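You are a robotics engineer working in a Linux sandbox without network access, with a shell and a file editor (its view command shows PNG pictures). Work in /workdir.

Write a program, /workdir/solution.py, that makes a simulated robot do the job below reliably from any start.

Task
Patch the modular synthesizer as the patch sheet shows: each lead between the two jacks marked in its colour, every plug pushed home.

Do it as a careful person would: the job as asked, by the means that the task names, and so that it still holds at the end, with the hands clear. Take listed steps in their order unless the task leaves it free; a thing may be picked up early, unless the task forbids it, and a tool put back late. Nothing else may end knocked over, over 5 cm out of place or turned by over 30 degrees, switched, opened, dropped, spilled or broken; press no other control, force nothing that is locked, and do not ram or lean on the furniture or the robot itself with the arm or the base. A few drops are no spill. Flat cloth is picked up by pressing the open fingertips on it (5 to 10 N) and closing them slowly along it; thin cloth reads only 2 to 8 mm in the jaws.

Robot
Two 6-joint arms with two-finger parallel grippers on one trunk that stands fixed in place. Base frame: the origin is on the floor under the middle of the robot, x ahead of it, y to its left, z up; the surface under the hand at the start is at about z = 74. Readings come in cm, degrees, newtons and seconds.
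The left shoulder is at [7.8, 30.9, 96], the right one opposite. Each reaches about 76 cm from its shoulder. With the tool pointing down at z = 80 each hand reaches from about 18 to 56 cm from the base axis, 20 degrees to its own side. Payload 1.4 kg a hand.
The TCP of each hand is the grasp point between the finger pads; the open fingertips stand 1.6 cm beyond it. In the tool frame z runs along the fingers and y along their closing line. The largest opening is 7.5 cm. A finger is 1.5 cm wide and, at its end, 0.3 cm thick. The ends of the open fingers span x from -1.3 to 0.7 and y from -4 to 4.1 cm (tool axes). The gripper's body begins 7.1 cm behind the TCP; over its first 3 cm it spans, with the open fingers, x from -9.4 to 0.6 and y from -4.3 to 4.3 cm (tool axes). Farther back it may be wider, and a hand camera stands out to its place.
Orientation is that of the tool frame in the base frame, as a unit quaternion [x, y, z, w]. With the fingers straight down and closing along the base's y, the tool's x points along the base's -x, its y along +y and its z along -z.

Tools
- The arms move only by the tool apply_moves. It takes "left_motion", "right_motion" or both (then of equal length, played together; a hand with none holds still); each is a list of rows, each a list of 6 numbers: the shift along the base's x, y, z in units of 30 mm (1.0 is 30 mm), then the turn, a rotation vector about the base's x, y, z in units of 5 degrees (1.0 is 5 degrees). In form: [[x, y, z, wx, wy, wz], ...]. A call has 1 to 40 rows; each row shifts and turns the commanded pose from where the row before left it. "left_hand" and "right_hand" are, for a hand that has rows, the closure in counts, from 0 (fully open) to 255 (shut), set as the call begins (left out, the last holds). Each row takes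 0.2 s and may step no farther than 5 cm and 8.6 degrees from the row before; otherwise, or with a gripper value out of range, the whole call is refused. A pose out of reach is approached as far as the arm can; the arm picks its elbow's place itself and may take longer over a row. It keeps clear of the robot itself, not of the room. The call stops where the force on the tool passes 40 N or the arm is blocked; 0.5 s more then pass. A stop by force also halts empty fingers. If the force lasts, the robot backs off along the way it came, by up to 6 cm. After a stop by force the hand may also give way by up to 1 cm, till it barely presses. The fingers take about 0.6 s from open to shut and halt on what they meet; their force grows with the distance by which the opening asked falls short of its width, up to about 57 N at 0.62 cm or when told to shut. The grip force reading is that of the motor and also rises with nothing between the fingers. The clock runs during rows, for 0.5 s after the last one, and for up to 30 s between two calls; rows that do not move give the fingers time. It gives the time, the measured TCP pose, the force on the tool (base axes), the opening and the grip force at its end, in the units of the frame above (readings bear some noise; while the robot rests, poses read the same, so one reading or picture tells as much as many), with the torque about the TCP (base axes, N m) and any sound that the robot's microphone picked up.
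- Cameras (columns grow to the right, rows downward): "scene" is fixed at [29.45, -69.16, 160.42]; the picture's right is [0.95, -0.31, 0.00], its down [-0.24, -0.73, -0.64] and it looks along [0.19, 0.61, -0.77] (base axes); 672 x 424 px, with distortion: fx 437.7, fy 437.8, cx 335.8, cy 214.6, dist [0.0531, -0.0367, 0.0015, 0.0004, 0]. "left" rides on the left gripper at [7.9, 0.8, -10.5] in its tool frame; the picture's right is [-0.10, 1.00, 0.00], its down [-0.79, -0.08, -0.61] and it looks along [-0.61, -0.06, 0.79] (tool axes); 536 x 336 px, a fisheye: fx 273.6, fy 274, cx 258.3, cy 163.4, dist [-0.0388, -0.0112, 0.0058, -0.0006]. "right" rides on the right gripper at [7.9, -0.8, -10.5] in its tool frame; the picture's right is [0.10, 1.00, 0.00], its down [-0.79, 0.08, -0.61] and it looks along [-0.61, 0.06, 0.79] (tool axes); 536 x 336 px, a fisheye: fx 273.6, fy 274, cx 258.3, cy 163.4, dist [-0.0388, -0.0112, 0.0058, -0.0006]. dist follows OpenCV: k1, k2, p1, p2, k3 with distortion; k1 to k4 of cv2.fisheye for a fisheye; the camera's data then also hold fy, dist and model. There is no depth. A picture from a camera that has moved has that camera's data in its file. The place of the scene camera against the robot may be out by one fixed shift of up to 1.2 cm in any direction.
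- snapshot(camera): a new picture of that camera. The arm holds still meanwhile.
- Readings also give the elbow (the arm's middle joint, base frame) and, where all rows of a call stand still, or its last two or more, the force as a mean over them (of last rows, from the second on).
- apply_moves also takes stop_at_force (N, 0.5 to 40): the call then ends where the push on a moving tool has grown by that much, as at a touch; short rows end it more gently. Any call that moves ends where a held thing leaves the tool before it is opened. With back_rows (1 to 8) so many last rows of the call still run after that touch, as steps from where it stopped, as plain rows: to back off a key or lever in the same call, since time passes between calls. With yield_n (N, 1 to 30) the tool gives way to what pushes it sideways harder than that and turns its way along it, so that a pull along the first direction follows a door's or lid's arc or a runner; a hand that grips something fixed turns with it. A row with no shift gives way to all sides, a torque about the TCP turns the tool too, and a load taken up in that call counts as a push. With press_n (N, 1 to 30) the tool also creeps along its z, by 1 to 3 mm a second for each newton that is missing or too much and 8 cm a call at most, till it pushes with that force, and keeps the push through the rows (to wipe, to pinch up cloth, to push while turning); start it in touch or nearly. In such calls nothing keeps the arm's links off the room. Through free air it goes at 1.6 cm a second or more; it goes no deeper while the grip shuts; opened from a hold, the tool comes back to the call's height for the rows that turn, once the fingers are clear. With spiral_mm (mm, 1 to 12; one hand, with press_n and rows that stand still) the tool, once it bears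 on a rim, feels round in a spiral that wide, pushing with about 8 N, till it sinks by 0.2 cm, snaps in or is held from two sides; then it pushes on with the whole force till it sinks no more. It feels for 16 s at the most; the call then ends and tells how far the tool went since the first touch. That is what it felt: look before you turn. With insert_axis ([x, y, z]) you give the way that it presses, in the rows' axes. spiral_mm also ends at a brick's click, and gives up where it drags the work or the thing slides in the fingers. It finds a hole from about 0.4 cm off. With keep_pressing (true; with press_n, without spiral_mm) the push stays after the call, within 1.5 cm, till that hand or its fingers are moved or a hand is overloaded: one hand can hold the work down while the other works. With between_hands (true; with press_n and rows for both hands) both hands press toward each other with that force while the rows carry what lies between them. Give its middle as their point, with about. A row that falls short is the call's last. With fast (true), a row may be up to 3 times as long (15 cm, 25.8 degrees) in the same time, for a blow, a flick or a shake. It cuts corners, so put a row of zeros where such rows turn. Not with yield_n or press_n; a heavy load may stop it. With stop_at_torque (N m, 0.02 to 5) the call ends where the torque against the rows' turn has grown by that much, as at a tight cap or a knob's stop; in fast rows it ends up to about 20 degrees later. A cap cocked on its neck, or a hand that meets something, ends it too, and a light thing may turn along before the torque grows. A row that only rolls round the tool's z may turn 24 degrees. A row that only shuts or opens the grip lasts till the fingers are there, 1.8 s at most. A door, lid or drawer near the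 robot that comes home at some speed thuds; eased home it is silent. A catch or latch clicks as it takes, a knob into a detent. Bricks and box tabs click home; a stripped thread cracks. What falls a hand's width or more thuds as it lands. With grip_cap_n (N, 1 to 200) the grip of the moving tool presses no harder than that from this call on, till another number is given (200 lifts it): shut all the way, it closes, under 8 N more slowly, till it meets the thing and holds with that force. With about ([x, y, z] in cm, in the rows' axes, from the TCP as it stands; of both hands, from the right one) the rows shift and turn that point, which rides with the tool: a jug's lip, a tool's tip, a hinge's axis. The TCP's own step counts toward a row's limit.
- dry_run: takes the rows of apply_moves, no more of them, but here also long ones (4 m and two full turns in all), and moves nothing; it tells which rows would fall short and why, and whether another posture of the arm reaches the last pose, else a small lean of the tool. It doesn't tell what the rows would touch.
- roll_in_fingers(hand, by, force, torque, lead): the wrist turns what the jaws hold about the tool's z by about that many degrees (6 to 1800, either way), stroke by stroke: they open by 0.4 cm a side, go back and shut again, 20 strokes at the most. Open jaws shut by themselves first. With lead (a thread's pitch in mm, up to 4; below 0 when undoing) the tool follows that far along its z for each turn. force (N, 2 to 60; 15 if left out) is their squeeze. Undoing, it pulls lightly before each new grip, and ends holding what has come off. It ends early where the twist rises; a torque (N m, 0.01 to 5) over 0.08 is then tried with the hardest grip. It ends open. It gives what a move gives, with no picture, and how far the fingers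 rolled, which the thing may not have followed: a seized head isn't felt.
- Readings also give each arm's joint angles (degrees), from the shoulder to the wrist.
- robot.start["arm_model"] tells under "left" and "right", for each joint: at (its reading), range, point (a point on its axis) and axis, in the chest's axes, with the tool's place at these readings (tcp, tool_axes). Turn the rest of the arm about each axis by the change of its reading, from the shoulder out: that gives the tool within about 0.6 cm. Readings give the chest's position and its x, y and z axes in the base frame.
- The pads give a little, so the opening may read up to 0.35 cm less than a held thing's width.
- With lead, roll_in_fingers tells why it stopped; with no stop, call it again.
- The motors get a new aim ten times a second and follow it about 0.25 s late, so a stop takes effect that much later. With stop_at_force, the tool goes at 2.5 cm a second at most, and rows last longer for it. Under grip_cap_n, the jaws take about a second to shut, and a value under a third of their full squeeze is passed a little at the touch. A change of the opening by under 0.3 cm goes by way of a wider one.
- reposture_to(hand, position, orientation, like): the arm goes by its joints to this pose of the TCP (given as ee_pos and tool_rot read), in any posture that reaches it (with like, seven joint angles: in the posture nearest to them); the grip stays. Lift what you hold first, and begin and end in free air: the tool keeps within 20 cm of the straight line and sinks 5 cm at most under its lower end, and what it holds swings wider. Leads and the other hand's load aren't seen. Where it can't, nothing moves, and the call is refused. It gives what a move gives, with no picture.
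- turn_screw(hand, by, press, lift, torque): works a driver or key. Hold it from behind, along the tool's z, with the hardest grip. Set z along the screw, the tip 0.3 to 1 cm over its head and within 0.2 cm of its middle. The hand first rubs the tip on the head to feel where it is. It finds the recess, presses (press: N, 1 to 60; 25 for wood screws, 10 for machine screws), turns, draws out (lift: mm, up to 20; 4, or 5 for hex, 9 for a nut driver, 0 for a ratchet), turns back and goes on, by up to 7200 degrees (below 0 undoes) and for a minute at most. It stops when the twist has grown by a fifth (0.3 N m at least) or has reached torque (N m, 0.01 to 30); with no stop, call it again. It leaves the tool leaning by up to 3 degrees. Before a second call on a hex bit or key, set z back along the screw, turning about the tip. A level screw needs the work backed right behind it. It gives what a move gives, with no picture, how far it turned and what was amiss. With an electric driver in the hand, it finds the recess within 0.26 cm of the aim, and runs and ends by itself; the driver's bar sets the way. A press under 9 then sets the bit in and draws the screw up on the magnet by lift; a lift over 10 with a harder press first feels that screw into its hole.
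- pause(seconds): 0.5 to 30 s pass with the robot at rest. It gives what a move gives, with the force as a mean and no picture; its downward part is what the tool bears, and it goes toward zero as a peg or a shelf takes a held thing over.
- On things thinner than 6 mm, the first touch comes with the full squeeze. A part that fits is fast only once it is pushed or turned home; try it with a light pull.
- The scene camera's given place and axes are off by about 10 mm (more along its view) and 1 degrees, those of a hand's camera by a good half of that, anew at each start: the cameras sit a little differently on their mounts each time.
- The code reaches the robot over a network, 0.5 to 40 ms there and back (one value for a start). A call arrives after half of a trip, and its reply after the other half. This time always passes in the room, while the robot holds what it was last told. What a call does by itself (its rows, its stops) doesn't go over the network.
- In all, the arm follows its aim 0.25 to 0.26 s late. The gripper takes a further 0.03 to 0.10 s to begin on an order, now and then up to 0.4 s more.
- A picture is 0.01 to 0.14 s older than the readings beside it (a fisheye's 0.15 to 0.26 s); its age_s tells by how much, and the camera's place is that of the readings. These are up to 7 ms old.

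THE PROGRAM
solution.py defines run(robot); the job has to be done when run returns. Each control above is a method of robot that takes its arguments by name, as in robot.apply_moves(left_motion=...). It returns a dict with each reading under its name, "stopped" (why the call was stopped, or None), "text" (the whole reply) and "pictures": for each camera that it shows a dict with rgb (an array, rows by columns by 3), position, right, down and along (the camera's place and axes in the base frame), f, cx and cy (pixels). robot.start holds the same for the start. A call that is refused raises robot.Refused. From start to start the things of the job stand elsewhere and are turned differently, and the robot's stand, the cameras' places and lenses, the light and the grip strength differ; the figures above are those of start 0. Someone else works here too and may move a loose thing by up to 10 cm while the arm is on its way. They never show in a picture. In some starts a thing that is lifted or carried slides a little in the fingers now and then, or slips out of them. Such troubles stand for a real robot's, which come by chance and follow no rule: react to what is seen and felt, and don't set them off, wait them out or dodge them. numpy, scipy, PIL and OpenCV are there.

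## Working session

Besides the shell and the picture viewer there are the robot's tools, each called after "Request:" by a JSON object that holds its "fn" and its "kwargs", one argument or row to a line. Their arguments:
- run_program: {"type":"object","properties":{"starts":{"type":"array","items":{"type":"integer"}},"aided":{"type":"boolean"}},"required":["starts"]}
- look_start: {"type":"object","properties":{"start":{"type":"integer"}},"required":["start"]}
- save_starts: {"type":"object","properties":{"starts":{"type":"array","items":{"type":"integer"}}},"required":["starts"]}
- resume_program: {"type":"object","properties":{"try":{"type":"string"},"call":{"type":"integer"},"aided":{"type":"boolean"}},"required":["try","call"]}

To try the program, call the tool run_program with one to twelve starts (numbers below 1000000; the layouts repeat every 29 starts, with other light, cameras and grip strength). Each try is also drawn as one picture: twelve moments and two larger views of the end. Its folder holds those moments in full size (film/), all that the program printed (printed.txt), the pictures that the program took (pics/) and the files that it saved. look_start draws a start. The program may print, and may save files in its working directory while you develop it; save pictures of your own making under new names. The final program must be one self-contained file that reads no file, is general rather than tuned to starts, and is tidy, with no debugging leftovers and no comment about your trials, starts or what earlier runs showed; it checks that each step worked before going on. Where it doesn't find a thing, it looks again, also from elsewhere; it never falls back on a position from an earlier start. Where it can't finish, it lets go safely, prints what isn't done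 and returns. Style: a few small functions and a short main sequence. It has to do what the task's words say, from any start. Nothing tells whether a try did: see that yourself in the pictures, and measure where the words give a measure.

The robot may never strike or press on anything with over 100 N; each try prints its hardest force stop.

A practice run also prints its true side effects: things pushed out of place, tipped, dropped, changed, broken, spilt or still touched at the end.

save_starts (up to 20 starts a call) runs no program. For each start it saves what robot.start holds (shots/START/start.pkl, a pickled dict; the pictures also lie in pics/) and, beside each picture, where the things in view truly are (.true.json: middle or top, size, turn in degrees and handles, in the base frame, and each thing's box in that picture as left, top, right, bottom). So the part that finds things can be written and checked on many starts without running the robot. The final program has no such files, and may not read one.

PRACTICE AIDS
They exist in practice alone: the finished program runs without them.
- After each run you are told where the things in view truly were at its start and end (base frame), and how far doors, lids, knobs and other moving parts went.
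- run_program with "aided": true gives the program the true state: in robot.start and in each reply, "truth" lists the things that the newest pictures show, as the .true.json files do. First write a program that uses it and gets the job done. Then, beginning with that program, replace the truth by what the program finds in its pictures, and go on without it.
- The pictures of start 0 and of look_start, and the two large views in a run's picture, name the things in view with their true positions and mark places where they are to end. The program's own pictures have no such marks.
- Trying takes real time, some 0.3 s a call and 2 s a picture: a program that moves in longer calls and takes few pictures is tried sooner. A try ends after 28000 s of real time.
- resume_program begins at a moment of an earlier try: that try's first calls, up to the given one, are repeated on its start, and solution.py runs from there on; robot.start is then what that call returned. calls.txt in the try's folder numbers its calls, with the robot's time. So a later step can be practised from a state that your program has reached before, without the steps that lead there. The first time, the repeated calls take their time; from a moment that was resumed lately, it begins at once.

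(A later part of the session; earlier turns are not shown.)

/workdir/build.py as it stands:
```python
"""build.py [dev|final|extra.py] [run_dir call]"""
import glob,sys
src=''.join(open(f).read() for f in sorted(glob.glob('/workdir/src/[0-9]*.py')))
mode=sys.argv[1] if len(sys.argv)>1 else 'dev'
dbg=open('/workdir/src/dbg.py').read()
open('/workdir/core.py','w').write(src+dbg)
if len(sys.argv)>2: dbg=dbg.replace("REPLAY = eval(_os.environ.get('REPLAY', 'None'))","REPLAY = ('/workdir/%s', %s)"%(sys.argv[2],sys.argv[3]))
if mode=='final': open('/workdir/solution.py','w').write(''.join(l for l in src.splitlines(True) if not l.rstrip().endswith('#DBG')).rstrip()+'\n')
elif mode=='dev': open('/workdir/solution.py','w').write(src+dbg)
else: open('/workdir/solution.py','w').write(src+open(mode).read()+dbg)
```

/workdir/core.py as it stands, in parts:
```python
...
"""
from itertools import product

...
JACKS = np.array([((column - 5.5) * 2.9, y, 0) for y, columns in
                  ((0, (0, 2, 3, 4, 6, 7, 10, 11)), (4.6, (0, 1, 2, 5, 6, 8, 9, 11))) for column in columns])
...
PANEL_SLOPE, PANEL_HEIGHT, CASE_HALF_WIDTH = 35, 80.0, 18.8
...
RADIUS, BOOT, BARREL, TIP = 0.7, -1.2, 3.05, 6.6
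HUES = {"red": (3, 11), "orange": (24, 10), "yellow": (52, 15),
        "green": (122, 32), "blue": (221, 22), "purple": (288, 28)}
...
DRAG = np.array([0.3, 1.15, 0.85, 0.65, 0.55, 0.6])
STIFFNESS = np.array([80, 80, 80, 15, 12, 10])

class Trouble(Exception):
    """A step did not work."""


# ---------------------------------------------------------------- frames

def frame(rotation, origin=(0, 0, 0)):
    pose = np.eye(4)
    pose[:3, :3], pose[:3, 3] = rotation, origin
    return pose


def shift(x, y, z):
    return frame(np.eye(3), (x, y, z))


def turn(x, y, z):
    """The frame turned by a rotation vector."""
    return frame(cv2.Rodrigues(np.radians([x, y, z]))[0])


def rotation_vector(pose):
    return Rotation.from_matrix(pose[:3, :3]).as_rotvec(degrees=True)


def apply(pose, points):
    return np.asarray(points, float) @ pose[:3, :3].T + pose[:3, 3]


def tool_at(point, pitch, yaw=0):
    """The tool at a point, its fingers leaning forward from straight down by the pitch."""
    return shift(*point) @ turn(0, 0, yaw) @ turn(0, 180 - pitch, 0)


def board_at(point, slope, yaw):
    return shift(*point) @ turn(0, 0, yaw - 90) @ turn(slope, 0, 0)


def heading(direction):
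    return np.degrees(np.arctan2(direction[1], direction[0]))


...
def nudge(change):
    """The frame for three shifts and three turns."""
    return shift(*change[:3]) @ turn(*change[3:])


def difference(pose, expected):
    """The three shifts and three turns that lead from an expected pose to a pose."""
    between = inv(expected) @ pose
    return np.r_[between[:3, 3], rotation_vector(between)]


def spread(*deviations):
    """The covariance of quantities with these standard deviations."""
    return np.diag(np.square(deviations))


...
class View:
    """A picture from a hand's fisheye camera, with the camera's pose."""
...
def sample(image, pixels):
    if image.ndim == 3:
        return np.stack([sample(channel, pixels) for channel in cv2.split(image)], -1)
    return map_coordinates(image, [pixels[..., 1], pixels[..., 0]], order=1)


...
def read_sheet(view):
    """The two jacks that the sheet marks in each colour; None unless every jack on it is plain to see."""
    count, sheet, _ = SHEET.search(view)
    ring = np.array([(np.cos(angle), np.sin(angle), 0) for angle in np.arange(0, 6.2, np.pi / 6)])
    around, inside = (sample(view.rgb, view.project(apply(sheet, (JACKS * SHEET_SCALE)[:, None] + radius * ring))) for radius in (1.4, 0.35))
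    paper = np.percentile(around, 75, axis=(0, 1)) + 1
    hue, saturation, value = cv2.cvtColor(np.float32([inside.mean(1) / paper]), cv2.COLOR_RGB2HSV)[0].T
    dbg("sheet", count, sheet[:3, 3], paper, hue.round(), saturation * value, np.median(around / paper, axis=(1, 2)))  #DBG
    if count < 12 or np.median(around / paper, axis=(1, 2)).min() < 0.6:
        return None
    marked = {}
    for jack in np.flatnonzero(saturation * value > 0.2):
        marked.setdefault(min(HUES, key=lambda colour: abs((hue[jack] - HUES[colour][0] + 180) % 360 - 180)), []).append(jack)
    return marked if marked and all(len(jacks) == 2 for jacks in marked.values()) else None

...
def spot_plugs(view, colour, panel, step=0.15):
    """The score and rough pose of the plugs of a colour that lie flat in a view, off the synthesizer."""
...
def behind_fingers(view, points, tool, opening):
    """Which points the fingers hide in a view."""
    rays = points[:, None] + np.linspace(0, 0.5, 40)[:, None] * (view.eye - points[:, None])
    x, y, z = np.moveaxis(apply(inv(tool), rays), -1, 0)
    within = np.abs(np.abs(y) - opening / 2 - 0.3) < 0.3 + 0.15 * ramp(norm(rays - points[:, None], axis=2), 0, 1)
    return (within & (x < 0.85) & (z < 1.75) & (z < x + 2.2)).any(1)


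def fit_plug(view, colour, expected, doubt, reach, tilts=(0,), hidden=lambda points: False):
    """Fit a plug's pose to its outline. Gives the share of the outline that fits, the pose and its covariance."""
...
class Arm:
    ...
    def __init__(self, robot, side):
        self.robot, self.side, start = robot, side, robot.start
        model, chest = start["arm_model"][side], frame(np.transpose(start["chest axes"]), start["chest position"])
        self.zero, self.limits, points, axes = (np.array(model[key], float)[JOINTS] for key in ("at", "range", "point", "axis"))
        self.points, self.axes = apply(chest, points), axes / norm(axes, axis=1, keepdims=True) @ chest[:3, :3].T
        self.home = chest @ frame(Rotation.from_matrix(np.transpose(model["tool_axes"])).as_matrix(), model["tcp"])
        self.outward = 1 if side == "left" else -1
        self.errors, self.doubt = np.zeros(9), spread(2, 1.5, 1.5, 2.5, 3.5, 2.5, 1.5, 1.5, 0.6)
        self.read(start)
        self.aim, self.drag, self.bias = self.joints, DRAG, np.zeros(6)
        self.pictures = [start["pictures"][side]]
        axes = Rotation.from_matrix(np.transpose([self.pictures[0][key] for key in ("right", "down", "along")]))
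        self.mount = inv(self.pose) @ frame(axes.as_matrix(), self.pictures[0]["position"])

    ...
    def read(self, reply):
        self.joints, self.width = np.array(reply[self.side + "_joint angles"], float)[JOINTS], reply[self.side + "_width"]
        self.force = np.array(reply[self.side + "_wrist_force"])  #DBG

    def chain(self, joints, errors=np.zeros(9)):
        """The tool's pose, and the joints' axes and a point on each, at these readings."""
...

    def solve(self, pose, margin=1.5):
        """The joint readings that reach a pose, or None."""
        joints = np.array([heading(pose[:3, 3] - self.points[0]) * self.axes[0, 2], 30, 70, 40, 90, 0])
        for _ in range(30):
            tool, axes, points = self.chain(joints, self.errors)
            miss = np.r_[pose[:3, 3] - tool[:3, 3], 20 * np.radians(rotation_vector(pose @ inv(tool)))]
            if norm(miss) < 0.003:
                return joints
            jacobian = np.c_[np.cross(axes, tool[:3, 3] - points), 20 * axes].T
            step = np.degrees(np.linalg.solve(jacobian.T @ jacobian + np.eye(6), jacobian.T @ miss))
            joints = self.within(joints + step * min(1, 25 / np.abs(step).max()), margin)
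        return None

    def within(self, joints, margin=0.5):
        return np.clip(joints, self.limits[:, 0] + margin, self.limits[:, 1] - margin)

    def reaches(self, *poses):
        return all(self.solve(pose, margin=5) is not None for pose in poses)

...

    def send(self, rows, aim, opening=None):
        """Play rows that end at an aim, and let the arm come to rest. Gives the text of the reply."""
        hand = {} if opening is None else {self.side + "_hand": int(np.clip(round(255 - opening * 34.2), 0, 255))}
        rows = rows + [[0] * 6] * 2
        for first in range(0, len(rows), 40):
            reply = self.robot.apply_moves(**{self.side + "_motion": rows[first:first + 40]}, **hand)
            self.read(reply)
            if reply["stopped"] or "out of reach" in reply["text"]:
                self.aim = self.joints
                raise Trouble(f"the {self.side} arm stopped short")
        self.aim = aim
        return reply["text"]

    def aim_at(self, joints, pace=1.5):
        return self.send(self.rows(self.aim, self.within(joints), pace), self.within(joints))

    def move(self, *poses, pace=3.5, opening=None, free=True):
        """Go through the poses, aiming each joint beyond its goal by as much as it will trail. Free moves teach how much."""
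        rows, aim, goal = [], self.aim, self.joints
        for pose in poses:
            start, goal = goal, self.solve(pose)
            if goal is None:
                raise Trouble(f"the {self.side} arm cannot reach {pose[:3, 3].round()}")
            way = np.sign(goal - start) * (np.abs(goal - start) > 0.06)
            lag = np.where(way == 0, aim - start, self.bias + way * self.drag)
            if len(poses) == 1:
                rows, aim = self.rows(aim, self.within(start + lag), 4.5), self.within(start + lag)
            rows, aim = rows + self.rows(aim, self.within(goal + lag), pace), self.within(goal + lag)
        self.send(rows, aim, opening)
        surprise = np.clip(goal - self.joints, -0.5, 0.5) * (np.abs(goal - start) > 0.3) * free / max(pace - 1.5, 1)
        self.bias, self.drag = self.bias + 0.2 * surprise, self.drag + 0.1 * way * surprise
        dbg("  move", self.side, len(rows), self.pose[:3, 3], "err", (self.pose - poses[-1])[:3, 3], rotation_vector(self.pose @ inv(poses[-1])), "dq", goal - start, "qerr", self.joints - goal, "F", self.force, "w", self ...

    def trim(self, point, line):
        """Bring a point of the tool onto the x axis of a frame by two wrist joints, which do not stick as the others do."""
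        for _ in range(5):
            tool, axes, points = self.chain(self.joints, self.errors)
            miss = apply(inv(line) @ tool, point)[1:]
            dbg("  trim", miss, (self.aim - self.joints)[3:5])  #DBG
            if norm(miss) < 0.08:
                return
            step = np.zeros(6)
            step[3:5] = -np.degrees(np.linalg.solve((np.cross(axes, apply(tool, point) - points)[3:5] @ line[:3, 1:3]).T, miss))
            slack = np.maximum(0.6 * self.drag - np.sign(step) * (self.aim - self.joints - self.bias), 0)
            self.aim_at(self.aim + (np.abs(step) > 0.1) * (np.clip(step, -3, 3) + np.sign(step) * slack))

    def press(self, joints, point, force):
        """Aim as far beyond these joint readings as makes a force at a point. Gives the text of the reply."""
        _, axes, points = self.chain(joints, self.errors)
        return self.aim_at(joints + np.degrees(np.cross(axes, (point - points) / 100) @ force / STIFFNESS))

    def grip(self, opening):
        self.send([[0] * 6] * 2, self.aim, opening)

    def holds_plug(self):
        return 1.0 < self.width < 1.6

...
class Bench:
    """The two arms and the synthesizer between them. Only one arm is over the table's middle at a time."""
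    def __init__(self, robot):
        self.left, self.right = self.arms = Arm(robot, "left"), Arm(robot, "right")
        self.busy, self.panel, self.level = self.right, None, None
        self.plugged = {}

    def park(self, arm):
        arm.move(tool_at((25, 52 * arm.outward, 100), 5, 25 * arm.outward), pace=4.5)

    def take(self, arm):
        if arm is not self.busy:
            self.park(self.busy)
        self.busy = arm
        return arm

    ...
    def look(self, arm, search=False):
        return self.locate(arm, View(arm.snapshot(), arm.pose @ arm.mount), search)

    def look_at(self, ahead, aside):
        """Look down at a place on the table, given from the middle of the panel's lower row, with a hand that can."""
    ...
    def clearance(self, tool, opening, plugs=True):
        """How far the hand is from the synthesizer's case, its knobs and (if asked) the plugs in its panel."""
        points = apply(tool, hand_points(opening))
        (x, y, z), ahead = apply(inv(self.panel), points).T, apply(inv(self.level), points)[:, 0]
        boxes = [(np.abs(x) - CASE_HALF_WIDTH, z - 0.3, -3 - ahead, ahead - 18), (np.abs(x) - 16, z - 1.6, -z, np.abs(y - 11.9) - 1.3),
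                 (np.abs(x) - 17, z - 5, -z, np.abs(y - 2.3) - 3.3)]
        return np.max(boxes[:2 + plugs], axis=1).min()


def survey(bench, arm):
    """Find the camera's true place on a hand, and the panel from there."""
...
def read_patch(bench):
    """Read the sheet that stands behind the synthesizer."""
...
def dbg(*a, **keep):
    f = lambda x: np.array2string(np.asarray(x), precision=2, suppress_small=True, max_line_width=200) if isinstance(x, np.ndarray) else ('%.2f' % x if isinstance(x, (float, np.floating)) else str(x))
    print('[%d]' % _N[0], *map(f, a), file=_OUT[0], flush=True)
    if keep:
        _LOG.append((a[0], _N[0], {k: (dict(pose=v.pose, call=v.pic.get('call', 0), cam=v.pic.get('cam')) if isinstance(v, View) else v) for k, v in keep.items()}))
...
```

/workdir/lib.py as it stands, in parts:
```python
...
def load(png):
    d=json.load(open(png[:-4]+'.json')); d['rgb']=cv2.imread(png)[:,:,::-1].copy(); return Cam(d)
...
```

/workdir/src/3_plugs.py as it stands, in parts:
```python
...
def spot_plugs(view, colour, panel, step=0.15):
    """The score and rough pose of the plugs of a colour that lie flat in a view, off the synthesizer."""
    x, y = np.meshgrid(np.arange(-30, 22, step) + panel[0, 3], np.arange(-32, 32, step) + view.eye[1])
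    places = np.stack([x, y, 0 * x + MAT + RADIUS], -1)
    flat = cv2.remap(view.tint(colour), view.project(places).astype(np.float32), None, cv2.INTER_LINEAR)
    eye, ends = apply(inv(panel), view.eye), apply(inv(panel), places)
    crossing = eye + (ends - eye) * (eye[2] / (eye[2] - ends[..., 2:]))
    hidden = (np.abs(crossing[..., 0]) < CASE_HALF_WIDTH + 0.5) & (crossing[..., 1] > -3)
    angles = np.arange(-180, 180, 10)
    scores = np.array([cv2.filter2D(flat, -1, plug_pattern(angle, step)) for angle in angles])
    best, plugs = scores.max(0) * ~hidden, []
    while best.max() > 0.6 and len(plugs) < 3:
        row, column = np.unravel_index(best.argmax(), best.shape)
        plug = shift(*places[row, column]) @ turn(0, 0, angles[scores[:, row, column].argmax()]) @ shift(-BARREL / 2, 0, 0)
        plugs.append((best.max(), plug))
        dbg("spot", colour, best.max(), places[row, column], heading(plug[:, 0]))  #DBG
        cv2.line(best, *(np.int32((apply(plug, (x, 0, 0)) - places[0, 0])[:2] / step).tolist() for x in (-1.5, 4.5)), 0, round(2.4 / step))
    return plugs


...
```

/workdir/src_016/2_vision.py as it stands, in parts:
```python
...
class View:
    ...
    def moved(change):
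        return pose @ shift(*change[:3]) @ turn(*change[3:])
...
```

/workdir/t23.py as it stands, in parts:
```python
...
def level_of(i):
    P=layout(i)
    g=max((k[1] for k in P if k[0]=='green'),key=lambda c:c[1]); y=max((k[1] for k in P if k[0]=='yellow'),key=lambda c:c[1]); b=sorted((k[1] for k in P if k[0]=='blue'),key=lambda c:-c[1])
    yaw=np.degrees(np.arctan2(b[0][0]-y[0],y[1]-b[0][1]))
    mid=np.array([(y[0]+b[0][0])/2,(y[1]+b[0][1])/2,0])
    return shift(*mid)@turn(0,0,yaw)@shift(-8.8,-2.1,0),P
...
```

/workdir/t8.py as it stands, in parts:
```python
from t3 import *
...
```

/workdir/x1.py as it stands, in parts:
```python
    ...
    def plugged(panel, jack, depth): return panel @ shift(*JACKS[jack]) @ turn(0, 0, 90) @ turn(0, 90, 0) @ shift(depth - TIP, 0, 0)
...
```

```bash
cd /workdir; python3 - <<'E'
s=open('src/1_geometry.py').read()
s=s.replace('''class Trouble(Exception):
    """A step did not work."""
''','''class Trouble(Exception):
    """A step did not work."""


class Stopped(Trouble):
    """An arm did not get to the end of its move."""
''')
s=s.replace('''def heading(direction):''','''def at_height(pose, z):
    return shift(0, 0, z - pose[2, 3]) @ pose


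def distance(pose, other):
    return norm((pose - other)[:3, 3])


def heading(direction):''')
s=s.replace('''def spread(*deviations):''','''def straight(start, end, count):
    """Poses in even steps from one pose to another."""
    return [start @ nudge(step / count * difference(end, start)) for step in range(1, count + 1)]


def spread(*deviations):''')
open('src/1_geometry.py','w').write(s.rstrip()+'\n\n\n')

s=open('src/4_arm.py').read()
s=s.replace('''        self.aim, self.drag, self.bias = self.joints, DRAG, np.zeros(6)
''','''        self.aim, self.drag, self.bias = self.joints, DRAG, np.zeros(6)
        self.snapped, self.picked_at = False, None
''')
s=s.replace('''    def solve(self, pose, margin=1.5):
        """The joint readings that reach a pose, or None."""''','''    def solve(self, pose, margin=1.5):
        """The joint readings that come nearest to a pose."""''')
s=s.replace('''            if norm(miss) < 0.003:
                return joints
''','''            if norm(miss) < 0.003:
                break
''')
s=s.replace('''margin)
        return None
''','''margin)
        return joints
''')
s=s.replace('''        return all(self.solve(pose, margin=5) is not None for pose in poses)''','''        return all(norm(difference(self.chain(self.solve(pose, 5), self.errors)[0], pose)) < 0.05 for pose in poses)''')
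s=s[:s.index('    def send(self')]+'''    def send(self, rows, aim, opening=None):
        """Play rows that end at an aim, and let the arm come to rest."""
        hand = {} if opening is None else {self.side + "_hand": int(np.clip(round(255 - opening * 34.2), 0, 255))}
        rows = rows + [[0] * 6] * 2
        for first in range(0, len(rows), 40):
            reply = self.robot.apply_moves(**{self.side + "_motion": rows[first:first + 40]}, **hand)
            self.read(reply)
            self.snapped |= "snap" in reply["text"]
            if reply["stopped"] or "out of reach" in reply["text"]:
                self.aim = self.joints
                raise Stopped(f"the {self.side} arm stopped short")
        self.aim = aim

    def aim_at(self, joints, pace=1.5):
        self.send(self.rows(self.aim, self.within(joints), pace), self.within(joints))

    def renew_aim(self):
        """Give the aim outright, since a stop leaves it only roughly known. For free air."""
        pose = self.chain(self.aim)[0]
        self.read(self.robot.reposture_to(hand=self.side, position=pose[:3, 3].tolist(),
                                          orientation=Rotation.from_matrix(pose[:3, :3]).as_quat().tolist()))

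    def move(self, *poses, pace=3.5, opening=None, touch=None):
        """Go through the poses, aiming each joint beyond its goal by as much as it will trail.

        A move that may end in a touch goes its last leg at that pace. The others teach how much the joints trail.
        """
        rows, aim, goal = [], self.aim, self.joints
        for pose in poses:
            start, goal = goal, self.solve(pose)
            way = np.sign(goal - start) * (np.abs(goal - start) > 0.06)
            lag = np.where(way == 0, aim - start, self.bias + way * self.drag)
            if np.abs(start + lag - aim).max() > 0.2:
                rows, aim = rows + self.rows(aim, self.within(start + lag), 4.5), self.within(start + lag)
            rows, aim = rows + self.rows(aim, self.within(goal + lag), pose is poses[-1] and touch or pace), self.within(goal + lag)
        self.send(rows, aim, opening)
        if not touch:
            surprise = np.clip(goal - self.joints, -0.5, 0.5) * (np.abs(goal - start) > 0.3) / max(pace - 1.5, 1)
            self.bias, self.drag = self.bias + 0.2 * surprise, self.drag + 0.1 * way * surprise
        dbg("  move", self.side, len(rows), self.pose[:3, 3], "err", (self.pose - poses[-1])[:3, 3], rotation_vector(self.pose @ inv(poses[-1])), "dq", goal - start, "qerr", self.joints - goal, "F", self.force, "w", self.width, step=(self.side, pace, goal - start, aim - self.joints, self.joints - goal, touch))  #DBG

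'''+s[s.index('    def trim(self'):]
s=s[:s.index('    def press(self')]+'''    def press(self, pose, point, force):
        """Aim as far beyond a pose as makes a force at a point."""
        goal = self.solve(pose)
        _, axes, points = self.chain(goal, self.errors)
        spring = np.degrees(np.cross(axes, (point - points) / 100) @ force / STIFFNESS)
        self.aim_at(goal + self.bias + self.drag * np.clip(2 * (goal - self.joints), -1, 1) + spring)

'''+s[s.index('    def grip(self'):]
open('src/4_arm.py','w').write(s.lstrip('\n'))

s=open('src/5_bench.py').read()
s=s.replace('''        self.plugged = {}
''','''        self.places, self.plugged = {}, {}
''')
s=s.replace('''        """How far the hand is from the synthesizer's case, its knobs and (if asked) the plugs in its panel."""''','''        """How far the hand is from the robot's own base plate, the case, its knobs and (if asked) the plugs in its panel."""''')
s=s.replace('''        boxes = [(np.abs(x) - CASE_HALF_WIDTH, z - 0.3, -3 - ahead, ahead - 18), (np.abs(x) - 16, z - 1.6, -z, np.abs(y - 11.9) - 1.3),
                 (np.abs(x) - 17, z - 5, -z, np.abs(y - 2.3) - 3.3)]
        return np.max(boxes[:2 + plugs], axis=1).min()
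''','''        boxes = [(points[:, 0] - 19, points[:, 2] - 87),
                 (np.abs(x) - CASE_HALF_WIDTH, z - 0.3, -3 - ahead, ahead - 18),
                 (np.abs(x) - 16, z - 1.6, -z, np.abs(y - 11.9) - 1.3),
                 (np.abs(x) - 17, z - 5, -z, np.abs(y - 2.3) - 3.3)]
        return min(np.max(box, axis=0).min() for box in boxes[:3 + plugs])

    def aside(self, pose):
        """How far to the left of the panel's middle something is."""
        return apply(inv(self.level), pose[:3, 3])[1]
''')
s=s.rstrip()+'''


def find_leads(bench):
    """Note where the plugs of each colour lie on the mats beside the synthesizer."""
    views = [bench.look_at(9, 32 * side) for side in (-1, 1)]
    for view in views: dbg("lookout", "all", bench.busy.side, 0, v=view)  #DBG
    for colour in HUES:
        spots = [spot for view in views if view for spot in spot_plugs(view, colour, bench.panel) if spot[0] > 0.8]
        if spots:
            bench.places[colour] = pair_of(bench, spots)
    dbg("places", {colour: [apply(inv(bench.level), plug[:3, 3])[:2].round().tolist() for plug in plugs] for colour, plugs in bench.places.items()})  #DBG


def pair_of(bench, spots):
    """The best of some spotted plugs, with any nearly as good beside it. The inner one comes first."""
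    top, best = max(spots, key=lambda spot: spot[0])
    return sorted((plug for score, plug in spots if score > top - 0.1 and distance(plug, best) < 6), key=lambda plug: abs(bench.aside(plug)))
'''
open('src/5_bench.py','w').write(s)
E
cat > src/6_fetch.py <<'E'


# ---------------------------------------------------------------- fetching a plug

def grasp_pose(pitch):
    """The tool on a lying plug, with the fingertips just on the ground beside it."""
    reach = 1.6 * np.cos(np.radians(pitch)) + 0.7 * np.sin(np.radians(abs(pitch)))
    return tool_at(((42 - pitch) / 40, 0, reach - RADIUS - 0.1), pitch)


PICK_PITCH, PICK_OPENING, LOOSE, CAGE = 48, 3.2, 2.4, 1.9
CARRY_GRASP, PUSH_GRASP = shift(0, 0, 0.2) @ grasp_pose(PICK_PITCH), shift(0.7, 0, 0.1) @ grasp_pose(66)
ROLLS = sorted(range(-20, 21, 5), key=abs)


def approach(pitch, roll, yaw=0):
    """The poses by which the hand comes down on a lying plug (plug axes): two to look from, and two to land by."""
    about = shift(BARREL / 2, 0, 0) @ turn(roll, 0, 0) @ turn(0, 0, yaw) @ shift(-BARREL / 2, 0, 0)
    grasp = shift(0, 0, abs(roll) / 60) @ grasp_pose(pitch)
    looks = tool_at((-pitch / 8, 0, 10), 0.63 * pitch), tool_at((-pitch / 24, 0, 5.5), 0.83 * pitch)
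    return [about @ pose for pose in (*looks, shift(0, 0, 1.8) @ grasp, grasp)]


def lying(plug):
    return shift(*plug[:3, 3]) @ turn(0, 0, heading(plug[:, 0]))


def socket(panel, jack, roll):
    """The frame at the mouth of a jack, its x pointing in."""
    return panel @ shift(*JACKS[jack]) @ turn(0, 0, 90) @ turn(0, 90, 0) @ turn(roll, 0, 0)


def seated(mouth, depth, lean=0):
    """The pose of a plug whose tip is so deep in a jack."""
    return mouth @ shift(depth, 0, 0) @ turn(0, -lean, 0) @ shift(-TIP, 0, 0)


def find_plug(bench, colour, tried):
    """Look for a loose plug of a colour, first where its lead lay. Gives the view and the plug's rough pose."""
    places, faint = bench.places.get(colour, []), []
    side = np.sign(bench.aside(places[0])) if places else 1
    for ahead, aside in ((9, 32), (0, 24), (-6, 0), (8, 46), (-10, 20), (0, -26), (12, -36)):
        view = bench.look_at(ahead, aside * side)
        spots = [(score + 0.08 * any(distance(plug, place) < 12 for place in places), plug)
                 for score, plug in (spot_plugs(view, colour, bench.panel) if view else [])
                 if sum(distance(plug, place) < 2.5 for place in tried) < 3]
        dbg("lookout", colour, bench.busy.side, len(spots), v=view)  #DBG
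        if any(score > 0.92 for score, _ in spots):
            return view, pair_of(bench, spots)[0]
        faint += [(score, view, plug) for score, plug in spots if score > 0.7]
    return max(faint, key=lambda spot: spot[0])[1:] if faint else (None, None)


def can_pick(bench, arm, plug, poses):
    return (all(bench.clearance(plug @ pose, PICK_OPENING) > 0.3 for pose in poses)
            and arm.reaches(plug @ poses[-1], plug @ poses[0]))


def roll_at(bench, arm, jack):
    """The least roll about a jack's axis with which an arm can put a plug in; None if there is none."""
    steps = ((1, grasp_pose(PICK_PITCH - 2)), (-7, grasp_pose(PICK_PITCH - 2)), (3, PUSH_GRASP))
    return next((roll for roll in range(0, -61 * arm.outward, -5 * arm.outward)
                 if arm.reaches(*(seated(socket(bench.panel, jack, roll), depth) @ grasp for depth, grasp in steps))), None)


def plan(bench, plug, routes):
    """The route (arm, jack, roll) that suits a plug as it lies, and the roll to pick it up with; or None."""
    picks = {arm: next((roll for roll in ROLLS if can_pick(bench, arm, plug, approach(PICK_PITCH, roll))), None)
             for arm in {arm for arm, _, _ in routes}}
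    options = [(abs(roll) + 2 * abs(picks[arm]) + 8 * distance(plug, socket(bench.panel, jack, 0)) + 4 * (arm is not bench.busy),
                (arm, jack, roll), picks[arm]) for arm, jack, roll in routes if picks[arm] is not None]
    dbg("plan", apply(inv(bench.level), plug[:3, 3]), heading(plug[:, 0]), [(round(cost), arm.side, int(jack), roll, pick) for cost, (arm, jack, roll), pick in options])  #DBG
    return min(options, key=lambda option: option[0])[1:] if options else None


def pick(bench, arm, colour, plug, poses):
    """Come down on a plug by sight and grasp it."""
    arm.move(shift(0, 0, 9) @ plug @ poses[0], plug @ poses[0], opening=PICK_OPENING)
    doubt = spread(1.5, 1.5, 0.6, 0.5, 3, 8)
    for reach, onward, touch in ((2, poses[1:2], None), (1, poses[2:], 0.5)):
        view = bench.look(arm)
        share, plug, doubt = fit_plug(view, colour, plug, doubt + spread(0.15, 0.15, 0.15, 0.3, 0.5, 0.5), reach)
        dbg("plug", share, plug[:3, 3], difference(plug, lying(plug))[3:], heading(plug[:, 0]), v=view, plug=plug, tool=arm.pose, colour=colour)  #DBG
        if share < 0.55:
            raise Trouble(f"the {colour} plug is not where it was")
        arm.move(*(lying(plug) @ pose for pose in onward), pace=2, touch=touch)
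    grasp_plug(arm, colour)


def grasp_plug(arm, colour):
    arm.picked_at = arm.pose
    arm.grip(0)
    if not arm.holds_plug():
        raise Trouble(f"the fingers missed the {colour} plug")


def lay_down(arm, tool):
    """Carry the held plug to a pose of the tool on the ground, and let it go between the fingers."""
    height = max(arm.pose[2, 3], tool[2, 3] + min(2 + distance(tool, arm.pose) / 2, 14))
    arm.move(at_height(arm.pose, height), at_height(tool, height), shift(0, 0, 1.5) @ tool, tool, pace=2, touch=0.5)
    arm.grip(CAGE)


def free_spots(bench, view, colour, plug):
    """Places on a plug's mat to lay it, best first: near it, and clear of the other leads."""
    others = np.max([view.tint(other) for other in HUES if other != colour], axis=0)
    footprint = np.mgrid[-6:7:0.5, -2.5:2.6:0.5, :1].reshape(3, -1).T
    side = bench.aside(bench.places.get(colour, [plug])[0])
    spots = [shift(*place[:3, 3]) @ frame(bench.level[:3, :3]) @ shift(-back, 0, 0) for places in bench.places.values()
             for place in places for back in (1, 4, 8) if bench.aside(place) * side > 0]
    return sorted(spots, key=lambda spot: distance(spot, plug) + 200 * sample(others, view.project(apply(spot, footprint))).mean())


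def lay_better(bench, view, colour, plug, routes):
    """Take an awkward plug from above and lay it so that it can be fetched. Gives its route if it is then in the hand."""
    goals = ((spot, plan(bench, spot, routes)) for spot in free_spots(bench, view, colour, plug))
    spot, (route, pick_roll) = next((goal for goal in goals if goal[1]), (None, (None, None)))
    if spot is None:
        raise Trouble(f"there is no place to fetch the {colour} plug from")
    grasps = [(arm, approach(pitch, roll, yaw)) for arm in sorted(bench.arms, key=lambda arm: arm is not route[0])
              for yaw, roll, pitch in product((0, 180), (0, 10, -10, 20, -20), (20, 0, -15))]
    for twist, (arm, poses) in product((0, 35, -35, 70, -70), grasps):
        goal = spot @ turn(0, 0, twist)
        if can_pick(bench, arm, plug, poses) and can_pick(bench, arm, goal, poses[-1:]):
            break
    else:
        raise Trouble(f"no hand gets at the {colour} plug")
    dbg("relay", arm.side, twist, spot[:3, 3], heading(spot[:, 0]), "grasp", rotation_vector(poses[-1] @ inv(tool_at((0, 0, 0), 0))))  #DBG
    pick(bench, bench.take(arm), colour, plug, poses)
    lay_down(arm, goal @ poses[-1])
    if arm is not route[0] or twist:
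        back_off(bench, arm)
        return None
    dbg("laid", v=bench.look(arm))  #DBG
    arm.move(*straight(goal @ poses[-1], spot @ approach(PICK_PITCH, pick_roll)[-1], 4), pace=1, touch=1)
    dbg("caged", v=bench.look(arm))  #DBG
    grasp_plug(arm, colour)
    return route


def fetch(bench, view, colour, plug, routes):
    """Get a plug into a hand that can put it in a jack. Gives its route, or None if it has only been moved."""
    choice = plan(bench, plug, routes)
    if choice is None:
        return lay_better(bench, view, colour, plug, routes)
    route, pick_roll = choice
    pick(bench, bench.take(route[0]), colour, plug, approach(PICK_PITCH, pick_roll))
    return route


def back_off(bench, arm):
    """Draw a hand back into free air, and steady its aim there."""
    away = shift(*6 * bench.panel[:3, 2]) @ arm.pose
    arm.move(away, at_height(away, max(away[2, 3], 95)), pace=2, touch=2.5)
    arm.renew_aim()
E
git mv 2>/dev/null; rm src/6_job.py; cat > src/7_job.py <<'E'


# ---------------------------------------------------------------- plugging in

def watch_plug(bench, arm, colour, jack, roll, held):
    """See how the plug sits in the hand and where the jack's mouth is; what is hidden is taken to be as it was."""
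    if not arm.holds_plug():
        raise Trouble(f"the {colour} plug has slipped out")
    view = bench.look(arm)
    share, plug, _ = fit_plug(view, colour, arm.pose @ inv(CARRY_GRASP), spread(0.5, 0.05, 0.3, 0.5, 8, 0.7), 0.6, range(-16, 17, 4),
                              lambda points: behind_fingers(view, points, arm.pose, arm.width))
    held, mouth = inv(arm.pose) @ plug if share > 0.6 else held, socket(bench.panel if view.panel is None else view.panel, jack, roll)
    grasp = inv(plug) @ arm.pose  #DBG
    dbg("held", share, view.panel is not None, arm.width, grasp[:3, 3], np.degrees(np.arcsin(grasp[0, [2, 1]])), "tip", apply(inv(mouth) @ arm.pose @ held, (TIP, 0, 0)), v=view, tool=arm.pose, plug=plug, colour=colour, width=arm.width)  #DBG
    return held, mouth


def insert(bench, colour, arm, jack, roll):
    """Carry the plug over and guide its tip into the jack as far as it goes lightly. Gives the jack's mouth and the depth."""
    held, mouth, lifted = inv(CARRY_GRASP), socket(bench.panel, jack, roll), shift(0, 0, 5) @ arm.pose
    arm.move(lifted, shift(-4, 0, 0) @ at_height(lifted, 94) @ turn(0, 10, 0),
             *(seated(mouth, depth) @ CARRY_GRASP for depth in (-8, -5)), pace=2.5)
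    held, mouth = watch_plug(bench, arm, colour, jack, roll, held)
    for probe in ((0, 0), (0, 0), (0, 0.3), (0, -0.3), (0.3, 0), (-0.3, 0)):
        lean = next((lean for lean in range(0, 13, 2) if bench.clearance(seated(mouth, 1.4, lean) @ inv(held), LOOSE, False) > 0.3), None)
        dbg("try", probe, lean)  #DBG
        if lean is None:
            raise Trouble(f"the {colour} plug sits badly in the hand")
        arm.move(seated(mouth @ shift(0, *probe), -1, lean) @ inv(held), pace=1.5)
        held, mouth = watch_plug(bench, arm, colour, jack, roll, held)
        arm.trim(apply(held, (TIP, 0, 0)), mouth @ shift(0, *probe))
        for aim in (1.8, 2.5):
            depth = apply(inv(mouth) @ arm.pose @ held, (TIP, 0, 0))[0]
            arm.move(shift(*(aim - depth) * mouth[:3, 0]) @ arm.pose, touch=0.8)
            held, mouth = watch_plug(bench, arm, colour, jack, roll, held)
            depth, *off = apply(inv(mouth) @ arm.pose @ held, (TIP, 0, 0))
            if depth < aim - 0.35:
                break
        if depth > 0.55 and norm(np.subtract(off, probe)) < 0.35:
            return mouth, np.clip(depth, 1.1, 2)
        arm.move(shift(*-1.5 * mouth[:3, 0]) @ arm.pose, touch=1.5)
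    raise Trouble(f"the {colour} plug does not find its jack")


def push(bench, arm, colour, mouth, depth):
    """Take a plug that stands in its jack more from behind, so that the hand clears the knobs, and push it."""
    arm.move(seated(mouth, depth) @ PUSH_GRASP, pace=1.5)
    view = bench.look(arm)  #DBG
    dbg("regrip", difference(arm.pose @ inv(PUSH_GRASP), seated(mouth, depth)), "variant", len(bench.plugged) % 2, v=view, tool=arm.pose, colour=colour)  #DBG
    arm.grip(0)
    if not arm.holds_plug():
        raise Trouble(f"the {colour} plug did not stay in its jack")
    start, inward = arm.pose, mouth[:3, 0]
    for force in (12, 16, 20, 24, 28):
        gone = (arm.pose - start)[:3, 3] @ inward
        base = shift(*gone * inward) @ start if len(bench.plugged) % 2 else arm.pose
        arm.press(shift(*0.6 * inward) @ base, mouth[:3, 3], force * inward)
        dbg("push", force, arm.snapped, difference(arm.pose @ inv(PUSH_GRASP), seated(mouth, depth)), arm.force, arm.width)  #DBG
        if arm.snapped:
            return


def release(arm):
    arm.aim_at(arm.joints, pace=3)
    arm.grip(LOOSE)


def push_home(bench, arm, colour, mouth, depth):
    """Push a plug, with a fresh grip each time, until it is heard to snap in. Gives whether it did."""
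    arm.picked_at = None
    release(arm)
    for _ in range(4):
        if arm.snapped:
            break
        try:
            push(bench, arm, colour, mouth, depth)
            release(arm)
        except Stopped:
            arm.grip(LOOSE)
            back_off(bench, arm)
        depth = 1.9
    plug = arm.pose @ inv(PUSH_GRASP)
    arm.move(plug @ shift(-2, 0, 2) @ PUSH_GRASP, seated(mouth, -10) @ shift(0, 0, 4) @ PUSH_GRASP, pace=2.5)
    return arm.snapped


# ---------------------------------------------------------------- the job

def recover(bench):
    """After a step has failed, lay back any plug that is in the hand, and draw the hand away."""
    arm = bench.busy
    if arm.holds_plug() and arm.picked_at is not None:
        with suppress(Trouble, arm.robot.Refused):
            back_off(bench, arm)
            lay_down(arm, shift(0, 0, 0.3) @ arm.picked_at)
    arm.picked_at = None
    for _ in range(3):
        with suppress(Trouble, arm.robot.Refused):
            arm.grip(PICK_OPENING)
            back_off(bench, arm)
            return


def patch_lead(bench, colour, jacks):
    """Plug in both ends of a lead. Whenever a step fails, begin again from what is seen."""
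    routes = [(arm, jack, roll_at(bench, arm, jack)) for arm in bench.arms for jack in jacks]
    tried = []
    for _ in range(8):
        routes = [(arm, jack, roll) for arm, jack, roll in routes if roll is not None and jack not in bench.plugged]
        if not routes:
            return
        try:
            view, plug = find_plug(bench, colour, tried)
            if plug is None:
                dbg("TROUBLE not seen", colour)  #DBG
                return
            tried.append(plug)
            route = fetch(bench, view, colour, plug, routes)
            if route:
                arm, jack, _ = route
                arm.snapped = False
                bench.plugged[jack] = push_home(bench, arm, colour, *insert(bench, colour, *route))
                dbg("HOME" if bench.plugged[jack] else "TROUBLE no snap", colour, jack)  #DBG
        except Trouble as trouble:
            print(trouble)
            dbg("TROUBLE", trouble)  #DBG
            recover(bench)


def run(robot):
    bench = Bench(robot)
    survey(bench, bench.left)
    patch = read_patch(bench)
    dbg("patch", patch)  #DBG
    survey(bench, bench.right)
    find_leads(bench)
    inner = {colour: abs(bench.aside(places[0])) for colour, places in bench.places.items()}
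    for colour in sorted(patch, key=lambda colour: (JACKS[patch[colour], 1].min(), inner.get(colour, 99))):
        patch_lead(bench, colour, patch[colour])
    for ahead, aside in ((6, 14), (6, 0), (6, -14), (14, 8), (14, -8)): dbg("final", v=bench.look_at(ahead, aside))  #DBG
    bench.park(bench.busy)
    print(sum(bench.plugged.values()), "plugs are home")
E
sed -i 's/^from itertools import product/from contextlib import suppress\nfrom itertools import product/' src/1_geometry.py
python3 build.py dev; cat > t27.py <<'E'
# offline: plan / relay choices for typical second-plug poses
from t23 import *
import core,time
def pr(*a,**k):
    if a[0]=='relay': print('    ',*[np.round(x,0) if not isinstance(x,str) else x for x in a])
core.dbg=pr
class Done(Exception): pass
def stop(*a): raise Done()
core.pick=stop
class V:
    def tint(s,c): return np.zeros((10,10),np.float32)
    def project(s,p): return p[:,:2]*0
for i in (0,1,3,10,4):
    r=R(); r.start=pickle.load(open(f'shots/{i}/start.pkl','rb')); b=Bench(r); b.take=lambda a:a
    b.level,P=level_of(i); b.panel=b.level@board_at((0,0,80),35,0)
    for (c,p),y in P.items(): b.places.setdefault(c,[]).append(shift(*p)@turn(0,0,y)@shift(-3,0,0))
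    for c,j,x,y,h in (('yellow',4,8,27,20),('yellow',4,0,22,35),('blue',9,3,-21,-30),('blue',9,-3,-23,-50),('purple',5,11,-37,-40),('red',10,-2,27,50),('green',12,3,27,50),('green',12,-8,30,80),('red',10,-12,5,150),('blue',9,-10,-10,-120)):
        t=time.time(); routes=[(a,j,roll_at(b,a,j)) for a in b.arms]; routes=[q for q in routes if q[2] is not None]
        plug=b.level@shift(x,y,75.6)@turn(0,0,h); ch=plan(b,plug,routes)
        print(i,c,(x,y,h),'direct' if ch else 'relay',end='\n' if ch else '')
        if not ch:
            try: lay_better(b,V(),c,plug,routes)
            except Done: pass
            except Trouble as e: print('    ',e)
        if time.time()-t>2: print('      slow',round(time.time()-t,1))
E
python3 t27.py
```

```text
0 yellow (8, 27, 20) direct
0 yellow (0, 22, 35) relay     relay left 0 [44. 28. 76.] -2.0 grasp [ 0. 15.  0.]
0 blue (3, -21, -30) relay     relay right 0 [ 42. -23.  76.] -2.0 grasp [10. 15.  1.]
0 blue (-3, -23, -50) direct
0 purple (11, -37, -40) direct
0 red (-2, 27, 50) direct
0 green (3, 27, 50) direct
0 green (-8, 30, 80) direct
0 red (-12, 5, 150) relay     no hand gets at the red plug
0 blue (-10, -10, -120) relay     relay right -70 [ 38. -23.  76.] -2.0 grasp [ 31.  -0. 177.]
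1 yellow (8, 27, 20) direct
1 yellow (0, 22, 35) relay     relay left 0 [44. 44. 76.] 2.0 grasp [ 0. 15.  0.]
1 blue (3, -21, -30) relay     relay right 0 [46. -4. 76.] 2.0 grasp [20.  0. -0.]
1 blue (-3, -23, -50) direct
1 purple (11, -37, -40) direct
1 red (-2, 27, 50) direct
1 green (3, 27, 50) direct
1 green (-8, 30, 80) direct
1 red (-12, 5, 150) relay     no hand gets at the red plug
1 blue (-10, -10, -120) relay     relay left 0 [42. -4. 76.] 2.0 grasp [0. 0. 0.]
3 yellow (8, 27, 20) direct
3 yellow (0, 22, 35) relay     relay left 0 [37. 48. 76.] 1.0 grasp [ 0. 15.  0.]
3 blue (3, -21, -30) relay     relay right 0 [38. -0. 76.] 1.0 grasp [10. 15.  1.]
3 blue (-3, -23, -50) relay     relay left 0 [38. -0. 76.] 1.0 grasp [  0. -20.   0.]
3 purple (11, -37, -40) direct
3 red (-2, 27, 50) relay     relay left 0 [37. 53. 76.] 1.0 grasp [  0. -20.   0.]
3 green (3, 27, 50) direct
3 green (-8, 30, 80) direct
3 red (-12, 5, 150) relay     no hand gets at the red plug
3 blue (-10, -10, -120) relay     no hand gets at the blue plug
10 yellow (8, 27, 20) direct
10 yellow (0, 22, 35) relay     relay left 0 [48. 18. 76.] 3.0 grasp [-10. -20.   2.]
10 blue (3, -21, -30) relay     relay right 0 [ 51. -30.  76.] 3.0 grasp [20.  0. -0.]
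10 blue (-3, -23, -50) direct
10 purple (11, -37, -40) direct
10 red (-2, 27, 50) direct
10 green (3, 27, 50) direct
10 green (-8, 30, 80) direct
10 red (-12, 5, 150) relay     relay left 70 [44. 17. 76.] 3.0 grasp [ 31.  -0. 177.]
10 blue (-10, -10, -120) relay     no hand gets at the blue plug
4 yellow (8, 27, 20) direct
4 yellow (0, 22, 35) relay     relay left 0 [44. 33. 76.] 4.0 grasp [ 0. 15.  0.]
4 blue (3, -21, -30) relay     relay right 0 [ 48. -13.  76.] 4.0 grasp [20.  0. -0.]
4 blue (-3, -23, -50) direct
4 purple (11, -37, -40) direct
4 red (-2, 27, 50) direct
4 green (3, 27, 50) direct
4 green (-8, 30, 80) direct
4 red (-12, 5, 150) relay     no hand gets at the red plug
4 blue (-10, -10, -120) relay     relay left -70 [ 44. -14.  76.] 4.0 grasp [ 20. -20.  -3.]
```

```bash
cd /workdir; cat > t28.py <<'E'
from t23 import *
import core,time
core.dbg=lambda *a,**k:None
L=pickle.load(open('tmp/lookouts.pkl','rb'))
J=dict(yellow=4,purple=5,blue=9,red=10,green=12,orange=15)
for s,n,colour,panel,pose,pic,T in L:
    if (s,n) not in ((1,51),(1,186),(1,232),(1,264),(2,43),(2,95),(2,163),(3,45),(4,41),(4,218),(4,271),(5,298),(5,152),(5,338)): continue
    r=R(); r.start=pickle.load(open(f'shots/{s}/start.pkl','rb')); b=Bench(r); b.panel=panel; b.level=panel@inv(board_at((0,0,80),35,0))
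    v=View({**pic,'rgb':cv2.imdecode(pic['rgb'],1)},pose); plug=spot_plugs(v,colour,panel)[0][1]
    routes=[(a,J[colour],roll_at(b,a,J[colour])) for a in b.arms]; routes=[q for q in routes if q[2] is not None]
    ch=plan(b,plug,routes); a=b.left if b.aside(plug)>0 else b.right
    print(s,n,colour,apply(inv(b.level),plug[:3,3])[:2].round(1),round(heading(plug[:,0])),ch and (ch[0][0].side,ch[0][2],ch[1]),'clear',[round(b.clearance(plug@p,3.2),1) for p in approach(48,0)],'reach',[a.reaches(plug@p) for p in approach(48,0)[::3]],a.solve(plug@approach(48,0)[3]).round())
E
python3 t28.py
```

```text
1 51 yellow [ 7.2 27.3] 20 ('left', 0, 0) clear [np.float64(3.1), np.float64(2.3), np.float64(2.0), np.float64(1.6)] reach [True, True] [-24.  38. 123. -29.  87.  -2.]
1 186 blue [  2.3 -21.6] -30 None clear [np.float64(0.1), np.float64(-1.4), np.float64(-1.8), np.float64(-1.7)] reach [True, True] [ 50.  52.  86.  30. 137.  75.]
1 232 red [-1.8 26.5] 50 ('left', 0, 0) clear [np.float64(2.5), np.float64(1.6), np.float64(0.7), np.float64(0.5)] reach [True, True] [-20.  28. 142. -34. 112.  21.]
1 264 green [ 2.7 26.5] 50 ('left', -5, -10) clear [np.float64(1.7), np.float64(0.5), np.float64(-0.5), np.float64(-0.7)] reach [True, True] [-17.  33. 131. -27. 114.  23.]
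2 43 yellow [ 9. 29.] 30 ('left', 0, -10) clear [np.float64(3.2), np.float64(1.0), np.float64(0.3), np.float64(0.1)] reach [True, True] [-15.  28. 145. -40. 101.  10.]
2 95 purple [ 11.1 -36.9] -40 ('left', 0, 0) clear [np.float64(3.0), np.float64(4.6), np.float64(5.7), np.float64(5.7)] reach [True, True] [ 27.  25. 140.  -9. 133.  58.]
2 163 blue [  8.2 -25.1] -30 None clear [np.float64(1.4), np.float64(0.2), np.float64(-0.1), np.float64(-0.7)] reach [True, True] [ 46.  32. 127.   7. 136.  70.]
3 45 yellow [ 8.2 27.5] 30 ('left', 0, 0) clear [np.float64(2.2), np.float64(2.2), np.float64(1.0), np.float64(1.0)] reach [True, True] [-36.  30. 141. -38.  86.  -4.]
4 41 yellow [-0.8 22.4] 30 ('left', 0, -20) clear [np.float64(1.0), np.float64(0.3), np.float64(0.2), np.float64(-0.7)] reach [True, True] [  7.  24. 150. -36. 116.  26.]
4 218 blue [  1.6 -21.7] -30 None clear [np.float64(0.2), np.float64(-1.1), np.float64(-1.5), np.float64(-1.4)] reach [True, True] [ 38.  37. 118.   3. 133.  59.]
4 271 red [ 7.5 27. ] 40 None clear [np.float64(2.2), np.float64(-0.3), np.float64(-0.7), np.float64(-1.1)] reach [True, True] [ -1.  35. 127. -22. 118.  29.]
5 152 blue [ -3.3 -22.7] -50 ('left', -10, 10) clear [np.float64(1.2), np.float64(-0.0), np.float64(0.3), np.float64(-0.4)] reach [True, True] [ 44.  49.  92.  43. 138.  96.]
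5 298 orange [  1.2 -26.5] -50 ('right', 25, 10) clear [np.float64(1.8), np.float64(1.0), np.float64(0.1), np.float64(-0.5)] reach [True, True] [ 36.  49.  92.  35. 138.  84.]
5 338 green [-1.4 29.2] 60 ('left', -15, 0) clear [np.float64(3.5), np.float64(2.7), np.float64(2.1), np.float64(1.1)] reach [True, True] [ -9.  29. 138. -21. 125.  39.]
```

```bash
cd /workdir; cat > t29.py <<'E'
from t23 import *
import core,time
core.dbg=lambda *a,**k:None
L=pickle.load(open('tmp/lookouts.pkl','rb')); logs={s:pickle.load(open(f'runs/017_start{s}/log.pkl','rb')) for s in range(1,6)}
E=[]
for s,n,colour,panel,pose,pic,T in L:
    fits=[l[2]['plug'] for l in logs[s] if l[0]=='plug' and n<l[1]<n+8 and l[2]['colour']==colour]
    if len(fits)<2: continue
    v=View({**pic,'rgb':cv2.imdecode(pic['rgb'],1)},pose); sp=spot_plugs(v,colour,panel)
    if not sp: continue
    ref=lying(fits[1]); p=min((p for _,p in sp),key=lambda p:distance(p,ref))
    sh,q,_=fit_plug(v,colour,p,spread(.7,.7,.05,.5,.5,8),.5)
    d0,d1=difference(p,ref),difference(lying(q),ref); cam=(-13,0,2)
    E.append(np.r_[d0[[0,1,5]],apply(inv(ref)@p,cam)[1],d1[[0,1,5]],apply(inv(ref)@lying(q),cam)[1],sh,ref[2,3]])
E=np.array(E); np.set_printoptions(precision=2,suppress=True,linewidth=150)
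print(len(E)); print(E.mean(0)); print(E.std(0)); print(np.abs(E).max(0)); print(E.min(0))
E
python3 t29.py
```

```text
50
[-0.1   0.09 -0.44  0.19 -0.35  0.07 -0.01  0.07  0.93 75.64]
[0.38 0.21 2.22 0.59 0.34 0.19 0.99 0.31 0.03 0.21]
[ 1.18  0.87  6.51  1.91  1.39  0.83  2.89  0.94  0.96 76.24]
[-1.18 -0.44 -5.75 -1.91 -1.39 -0.39 -2.03 -0.94  0.8  75.28]
```

```bash
cd /workdir; python3 - <<'E'
s=open('src/6_fetch.py').read()
s=s.replace('''            return view, pair_of(bench, spots)[0]
        faint += [(score, view, plug) for score, plug in spots if score > 0.7]
    return max(faint, key=lambda spot: spot[0])[1:] if faint else (None, None)
''','''            found = [(1, view, pair_of(bench, spots)[0])]
            break
        found += [(score, view, plug) for score, plug in spots if score > 0.7]
    if not found:
        return None, None
    _, view, plug = max(found, key=lambda spot: spot[0])
    share, fitted, _ = fit_plug(view, colour, plug, spread(0.7, 0.7, 0.05, 0.5, 0.5, 8), 0.5)
    return view, lying(fitted) if share > 0.6 else plug
''').replace('places, faint = ','places, found = ').replace('PICK_OPENING) > 0.3 for pose in poses','PICK_OPENING) > 0.8 for pose in poses')
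open('src/6_fetch.py','w').write(s)
E
python3 build.py dev; python3 t27.py | head -12; python3 - <<'E'
# smoke test: replay the start of an old record through the new code
import os
os.environ['REPLAY']="('/workdir/runs/017_start5', 14)"
os.chdir('/workdir/tmp')
import sys; sys.path.insert(0,'/workdir')
import core
try: core.run(None)
except core.EndOfReplay: print('end of replay')
print(open('dbg.txt').read()[-1500:])
E
```

```text
0 yellow (8, 27, 20) direct
0 yellow (0, 22, 35) relay     relay left 0 [44. 28. 76.] -2.0 grasp [-10.  15.  -1.]
0 blue (3, -21, -30) relay     no hand gets at the blue plug
0 blue (-3, -23, -50) direct
0 purple (11, -37, -40) direct
0 red (-2, 27, 50) direct
0 green (3, 27, 50) direct
0 green (-8, 30, 80) direct
0 red (-12, 5, 150) relay     no hand gets at the red plug
0 blue (-10, -10, -120) relay     no hand gets at the blue plug
1 yellow (8, 27, 20) direct
1 yellow (0, 22, 35) relay     relay left 0 [44. 44. 76.] 2.0 grasp [-20. -20.   3.]
real time 6 s, cpu 6 s
end of replay
.18] [-0.02  0.25 -0.36] dq [ 22.37  12.93 -14.79  -2.98  -2.4   -2.56] qerr [  0.43 -12.23  16.09  -3.62   0.1    0.06] F [-0.2  0.9  2.9] w 7.51
[13]   marks 35
[13]   errors left [ 0.69 -0.06 -0.29 -0.38 -0.61  1.03  0.17  0.68  0.06] miss [ 0.54  0.03  0.1  -0.47  0.07  0.54] chi 3.84
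[13] lookout all left 0
[13] lookout all left 0
[13] spot red 1.00 [44.88 46.62 75.6 ] 0.00
[13] spot red 1.00 [45.03 50.82 75.6 ] 0.00
[13] spot red 0.67 [34.68 50.97 75.6 ] -180.00
[13] spot orange 1.00 [ 46.98 -21.4   75.6 ] 0.00
[13] spot orange 1.00 [ 46.83 -17.2   75.6 ] 0.00
[13] spot yellow 1.00 [44.88 38.22 75.6 ] 0.00
[13] spot yellow 1.00 [44.88 42.42 75.6 ] 0.00
[13] spot yellow 0.98 [50.88 76.47 75.6 ] -180.00
[13] spot green 1.00 [45.03 55.02 75.6 ] 0.00
[13] spot green 0.99 [45.33 59.22 75.6 ] 0.00
[13] spot green 0.72 [33.63 59.37 75.6 ] -180.00
[13] spot blue 1.00 [ 46.68 -13.    75.6 ] 0.00
[13] spot blue 1.00 [46.68 -8.8  75.6 ] 0.00
[13] spot purple 1.00 [ 46.98 -29.8   75.6 ] 0.00
[13] spot purple 1.00 [ 46.98 -25.6   75.6 ] 0.00
[13] places {'red': [[1.0, 32.0], [2.0, 37.0]], 'orange': [[-0.0, -31.0], [-0.0, -36.0]], 'yellow': [[1.0, 24.0], [1.0, 28.0]], 'green': [[2.0, 41.0], [2.0, 45.0]], 'blue': [[-0.0, -23.0], [-0.0, -27.0]], 'purple': [[-1.0, -40.0], [-1.0, -44.0]]}
[14]   move left 4 [34.12 43.6  98.99] err [-4.9  -2.3  -0.01] [ 0.06 -0.06 -0.19] dq [ -0.73  10.96 -14.1    2.82   0.17  -0.63] qerr [  0.23 -12.46  15.7   -3.32   0.03   0.03] F [6.1 1.5 2.8] w 7.51
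```

```bash
cd /workdir; python3 - <<'E'
s=open('src/6_fetch.py').read()
s=s.replace('''def can_pick(bench, arm, plug, poses):
    return (all(bench.clearance(plug @ pose, PICK_OPENING) > 0.8 for pose in poses)''','''def can_pick(bench, arm, plug, poses, margin=0.2):
    return (all(bench.clearance(plug @ pose, PICK_OPENING) > margin for pose in poses)''')
s=s.replace("approach(PICK_PITCH, roll))), None)","approach(PICK_PITCH, roll), 0.8)), None)")
s=s.replace("(0, 10, -10, 20, -20), (20, 0, -15)","(0, 10, -10, 20, -20, 30, -30), (20, 0, -15)")
open('src/6_fetch.py','w').write(s)
s=open('src/3_plugs.py').read()
s=s.replace("best, plugs = scores.max(0) * ~hidden, []","best, plugs = scores.max(0) * ~hidden * (np.abs(ends[..., 0]) < 56), []")
open('src/3_plugs.py','w').write(s)
E
python3 build.py dev; python3 t27.py | grep -c "no hand"
```

```text
2
```

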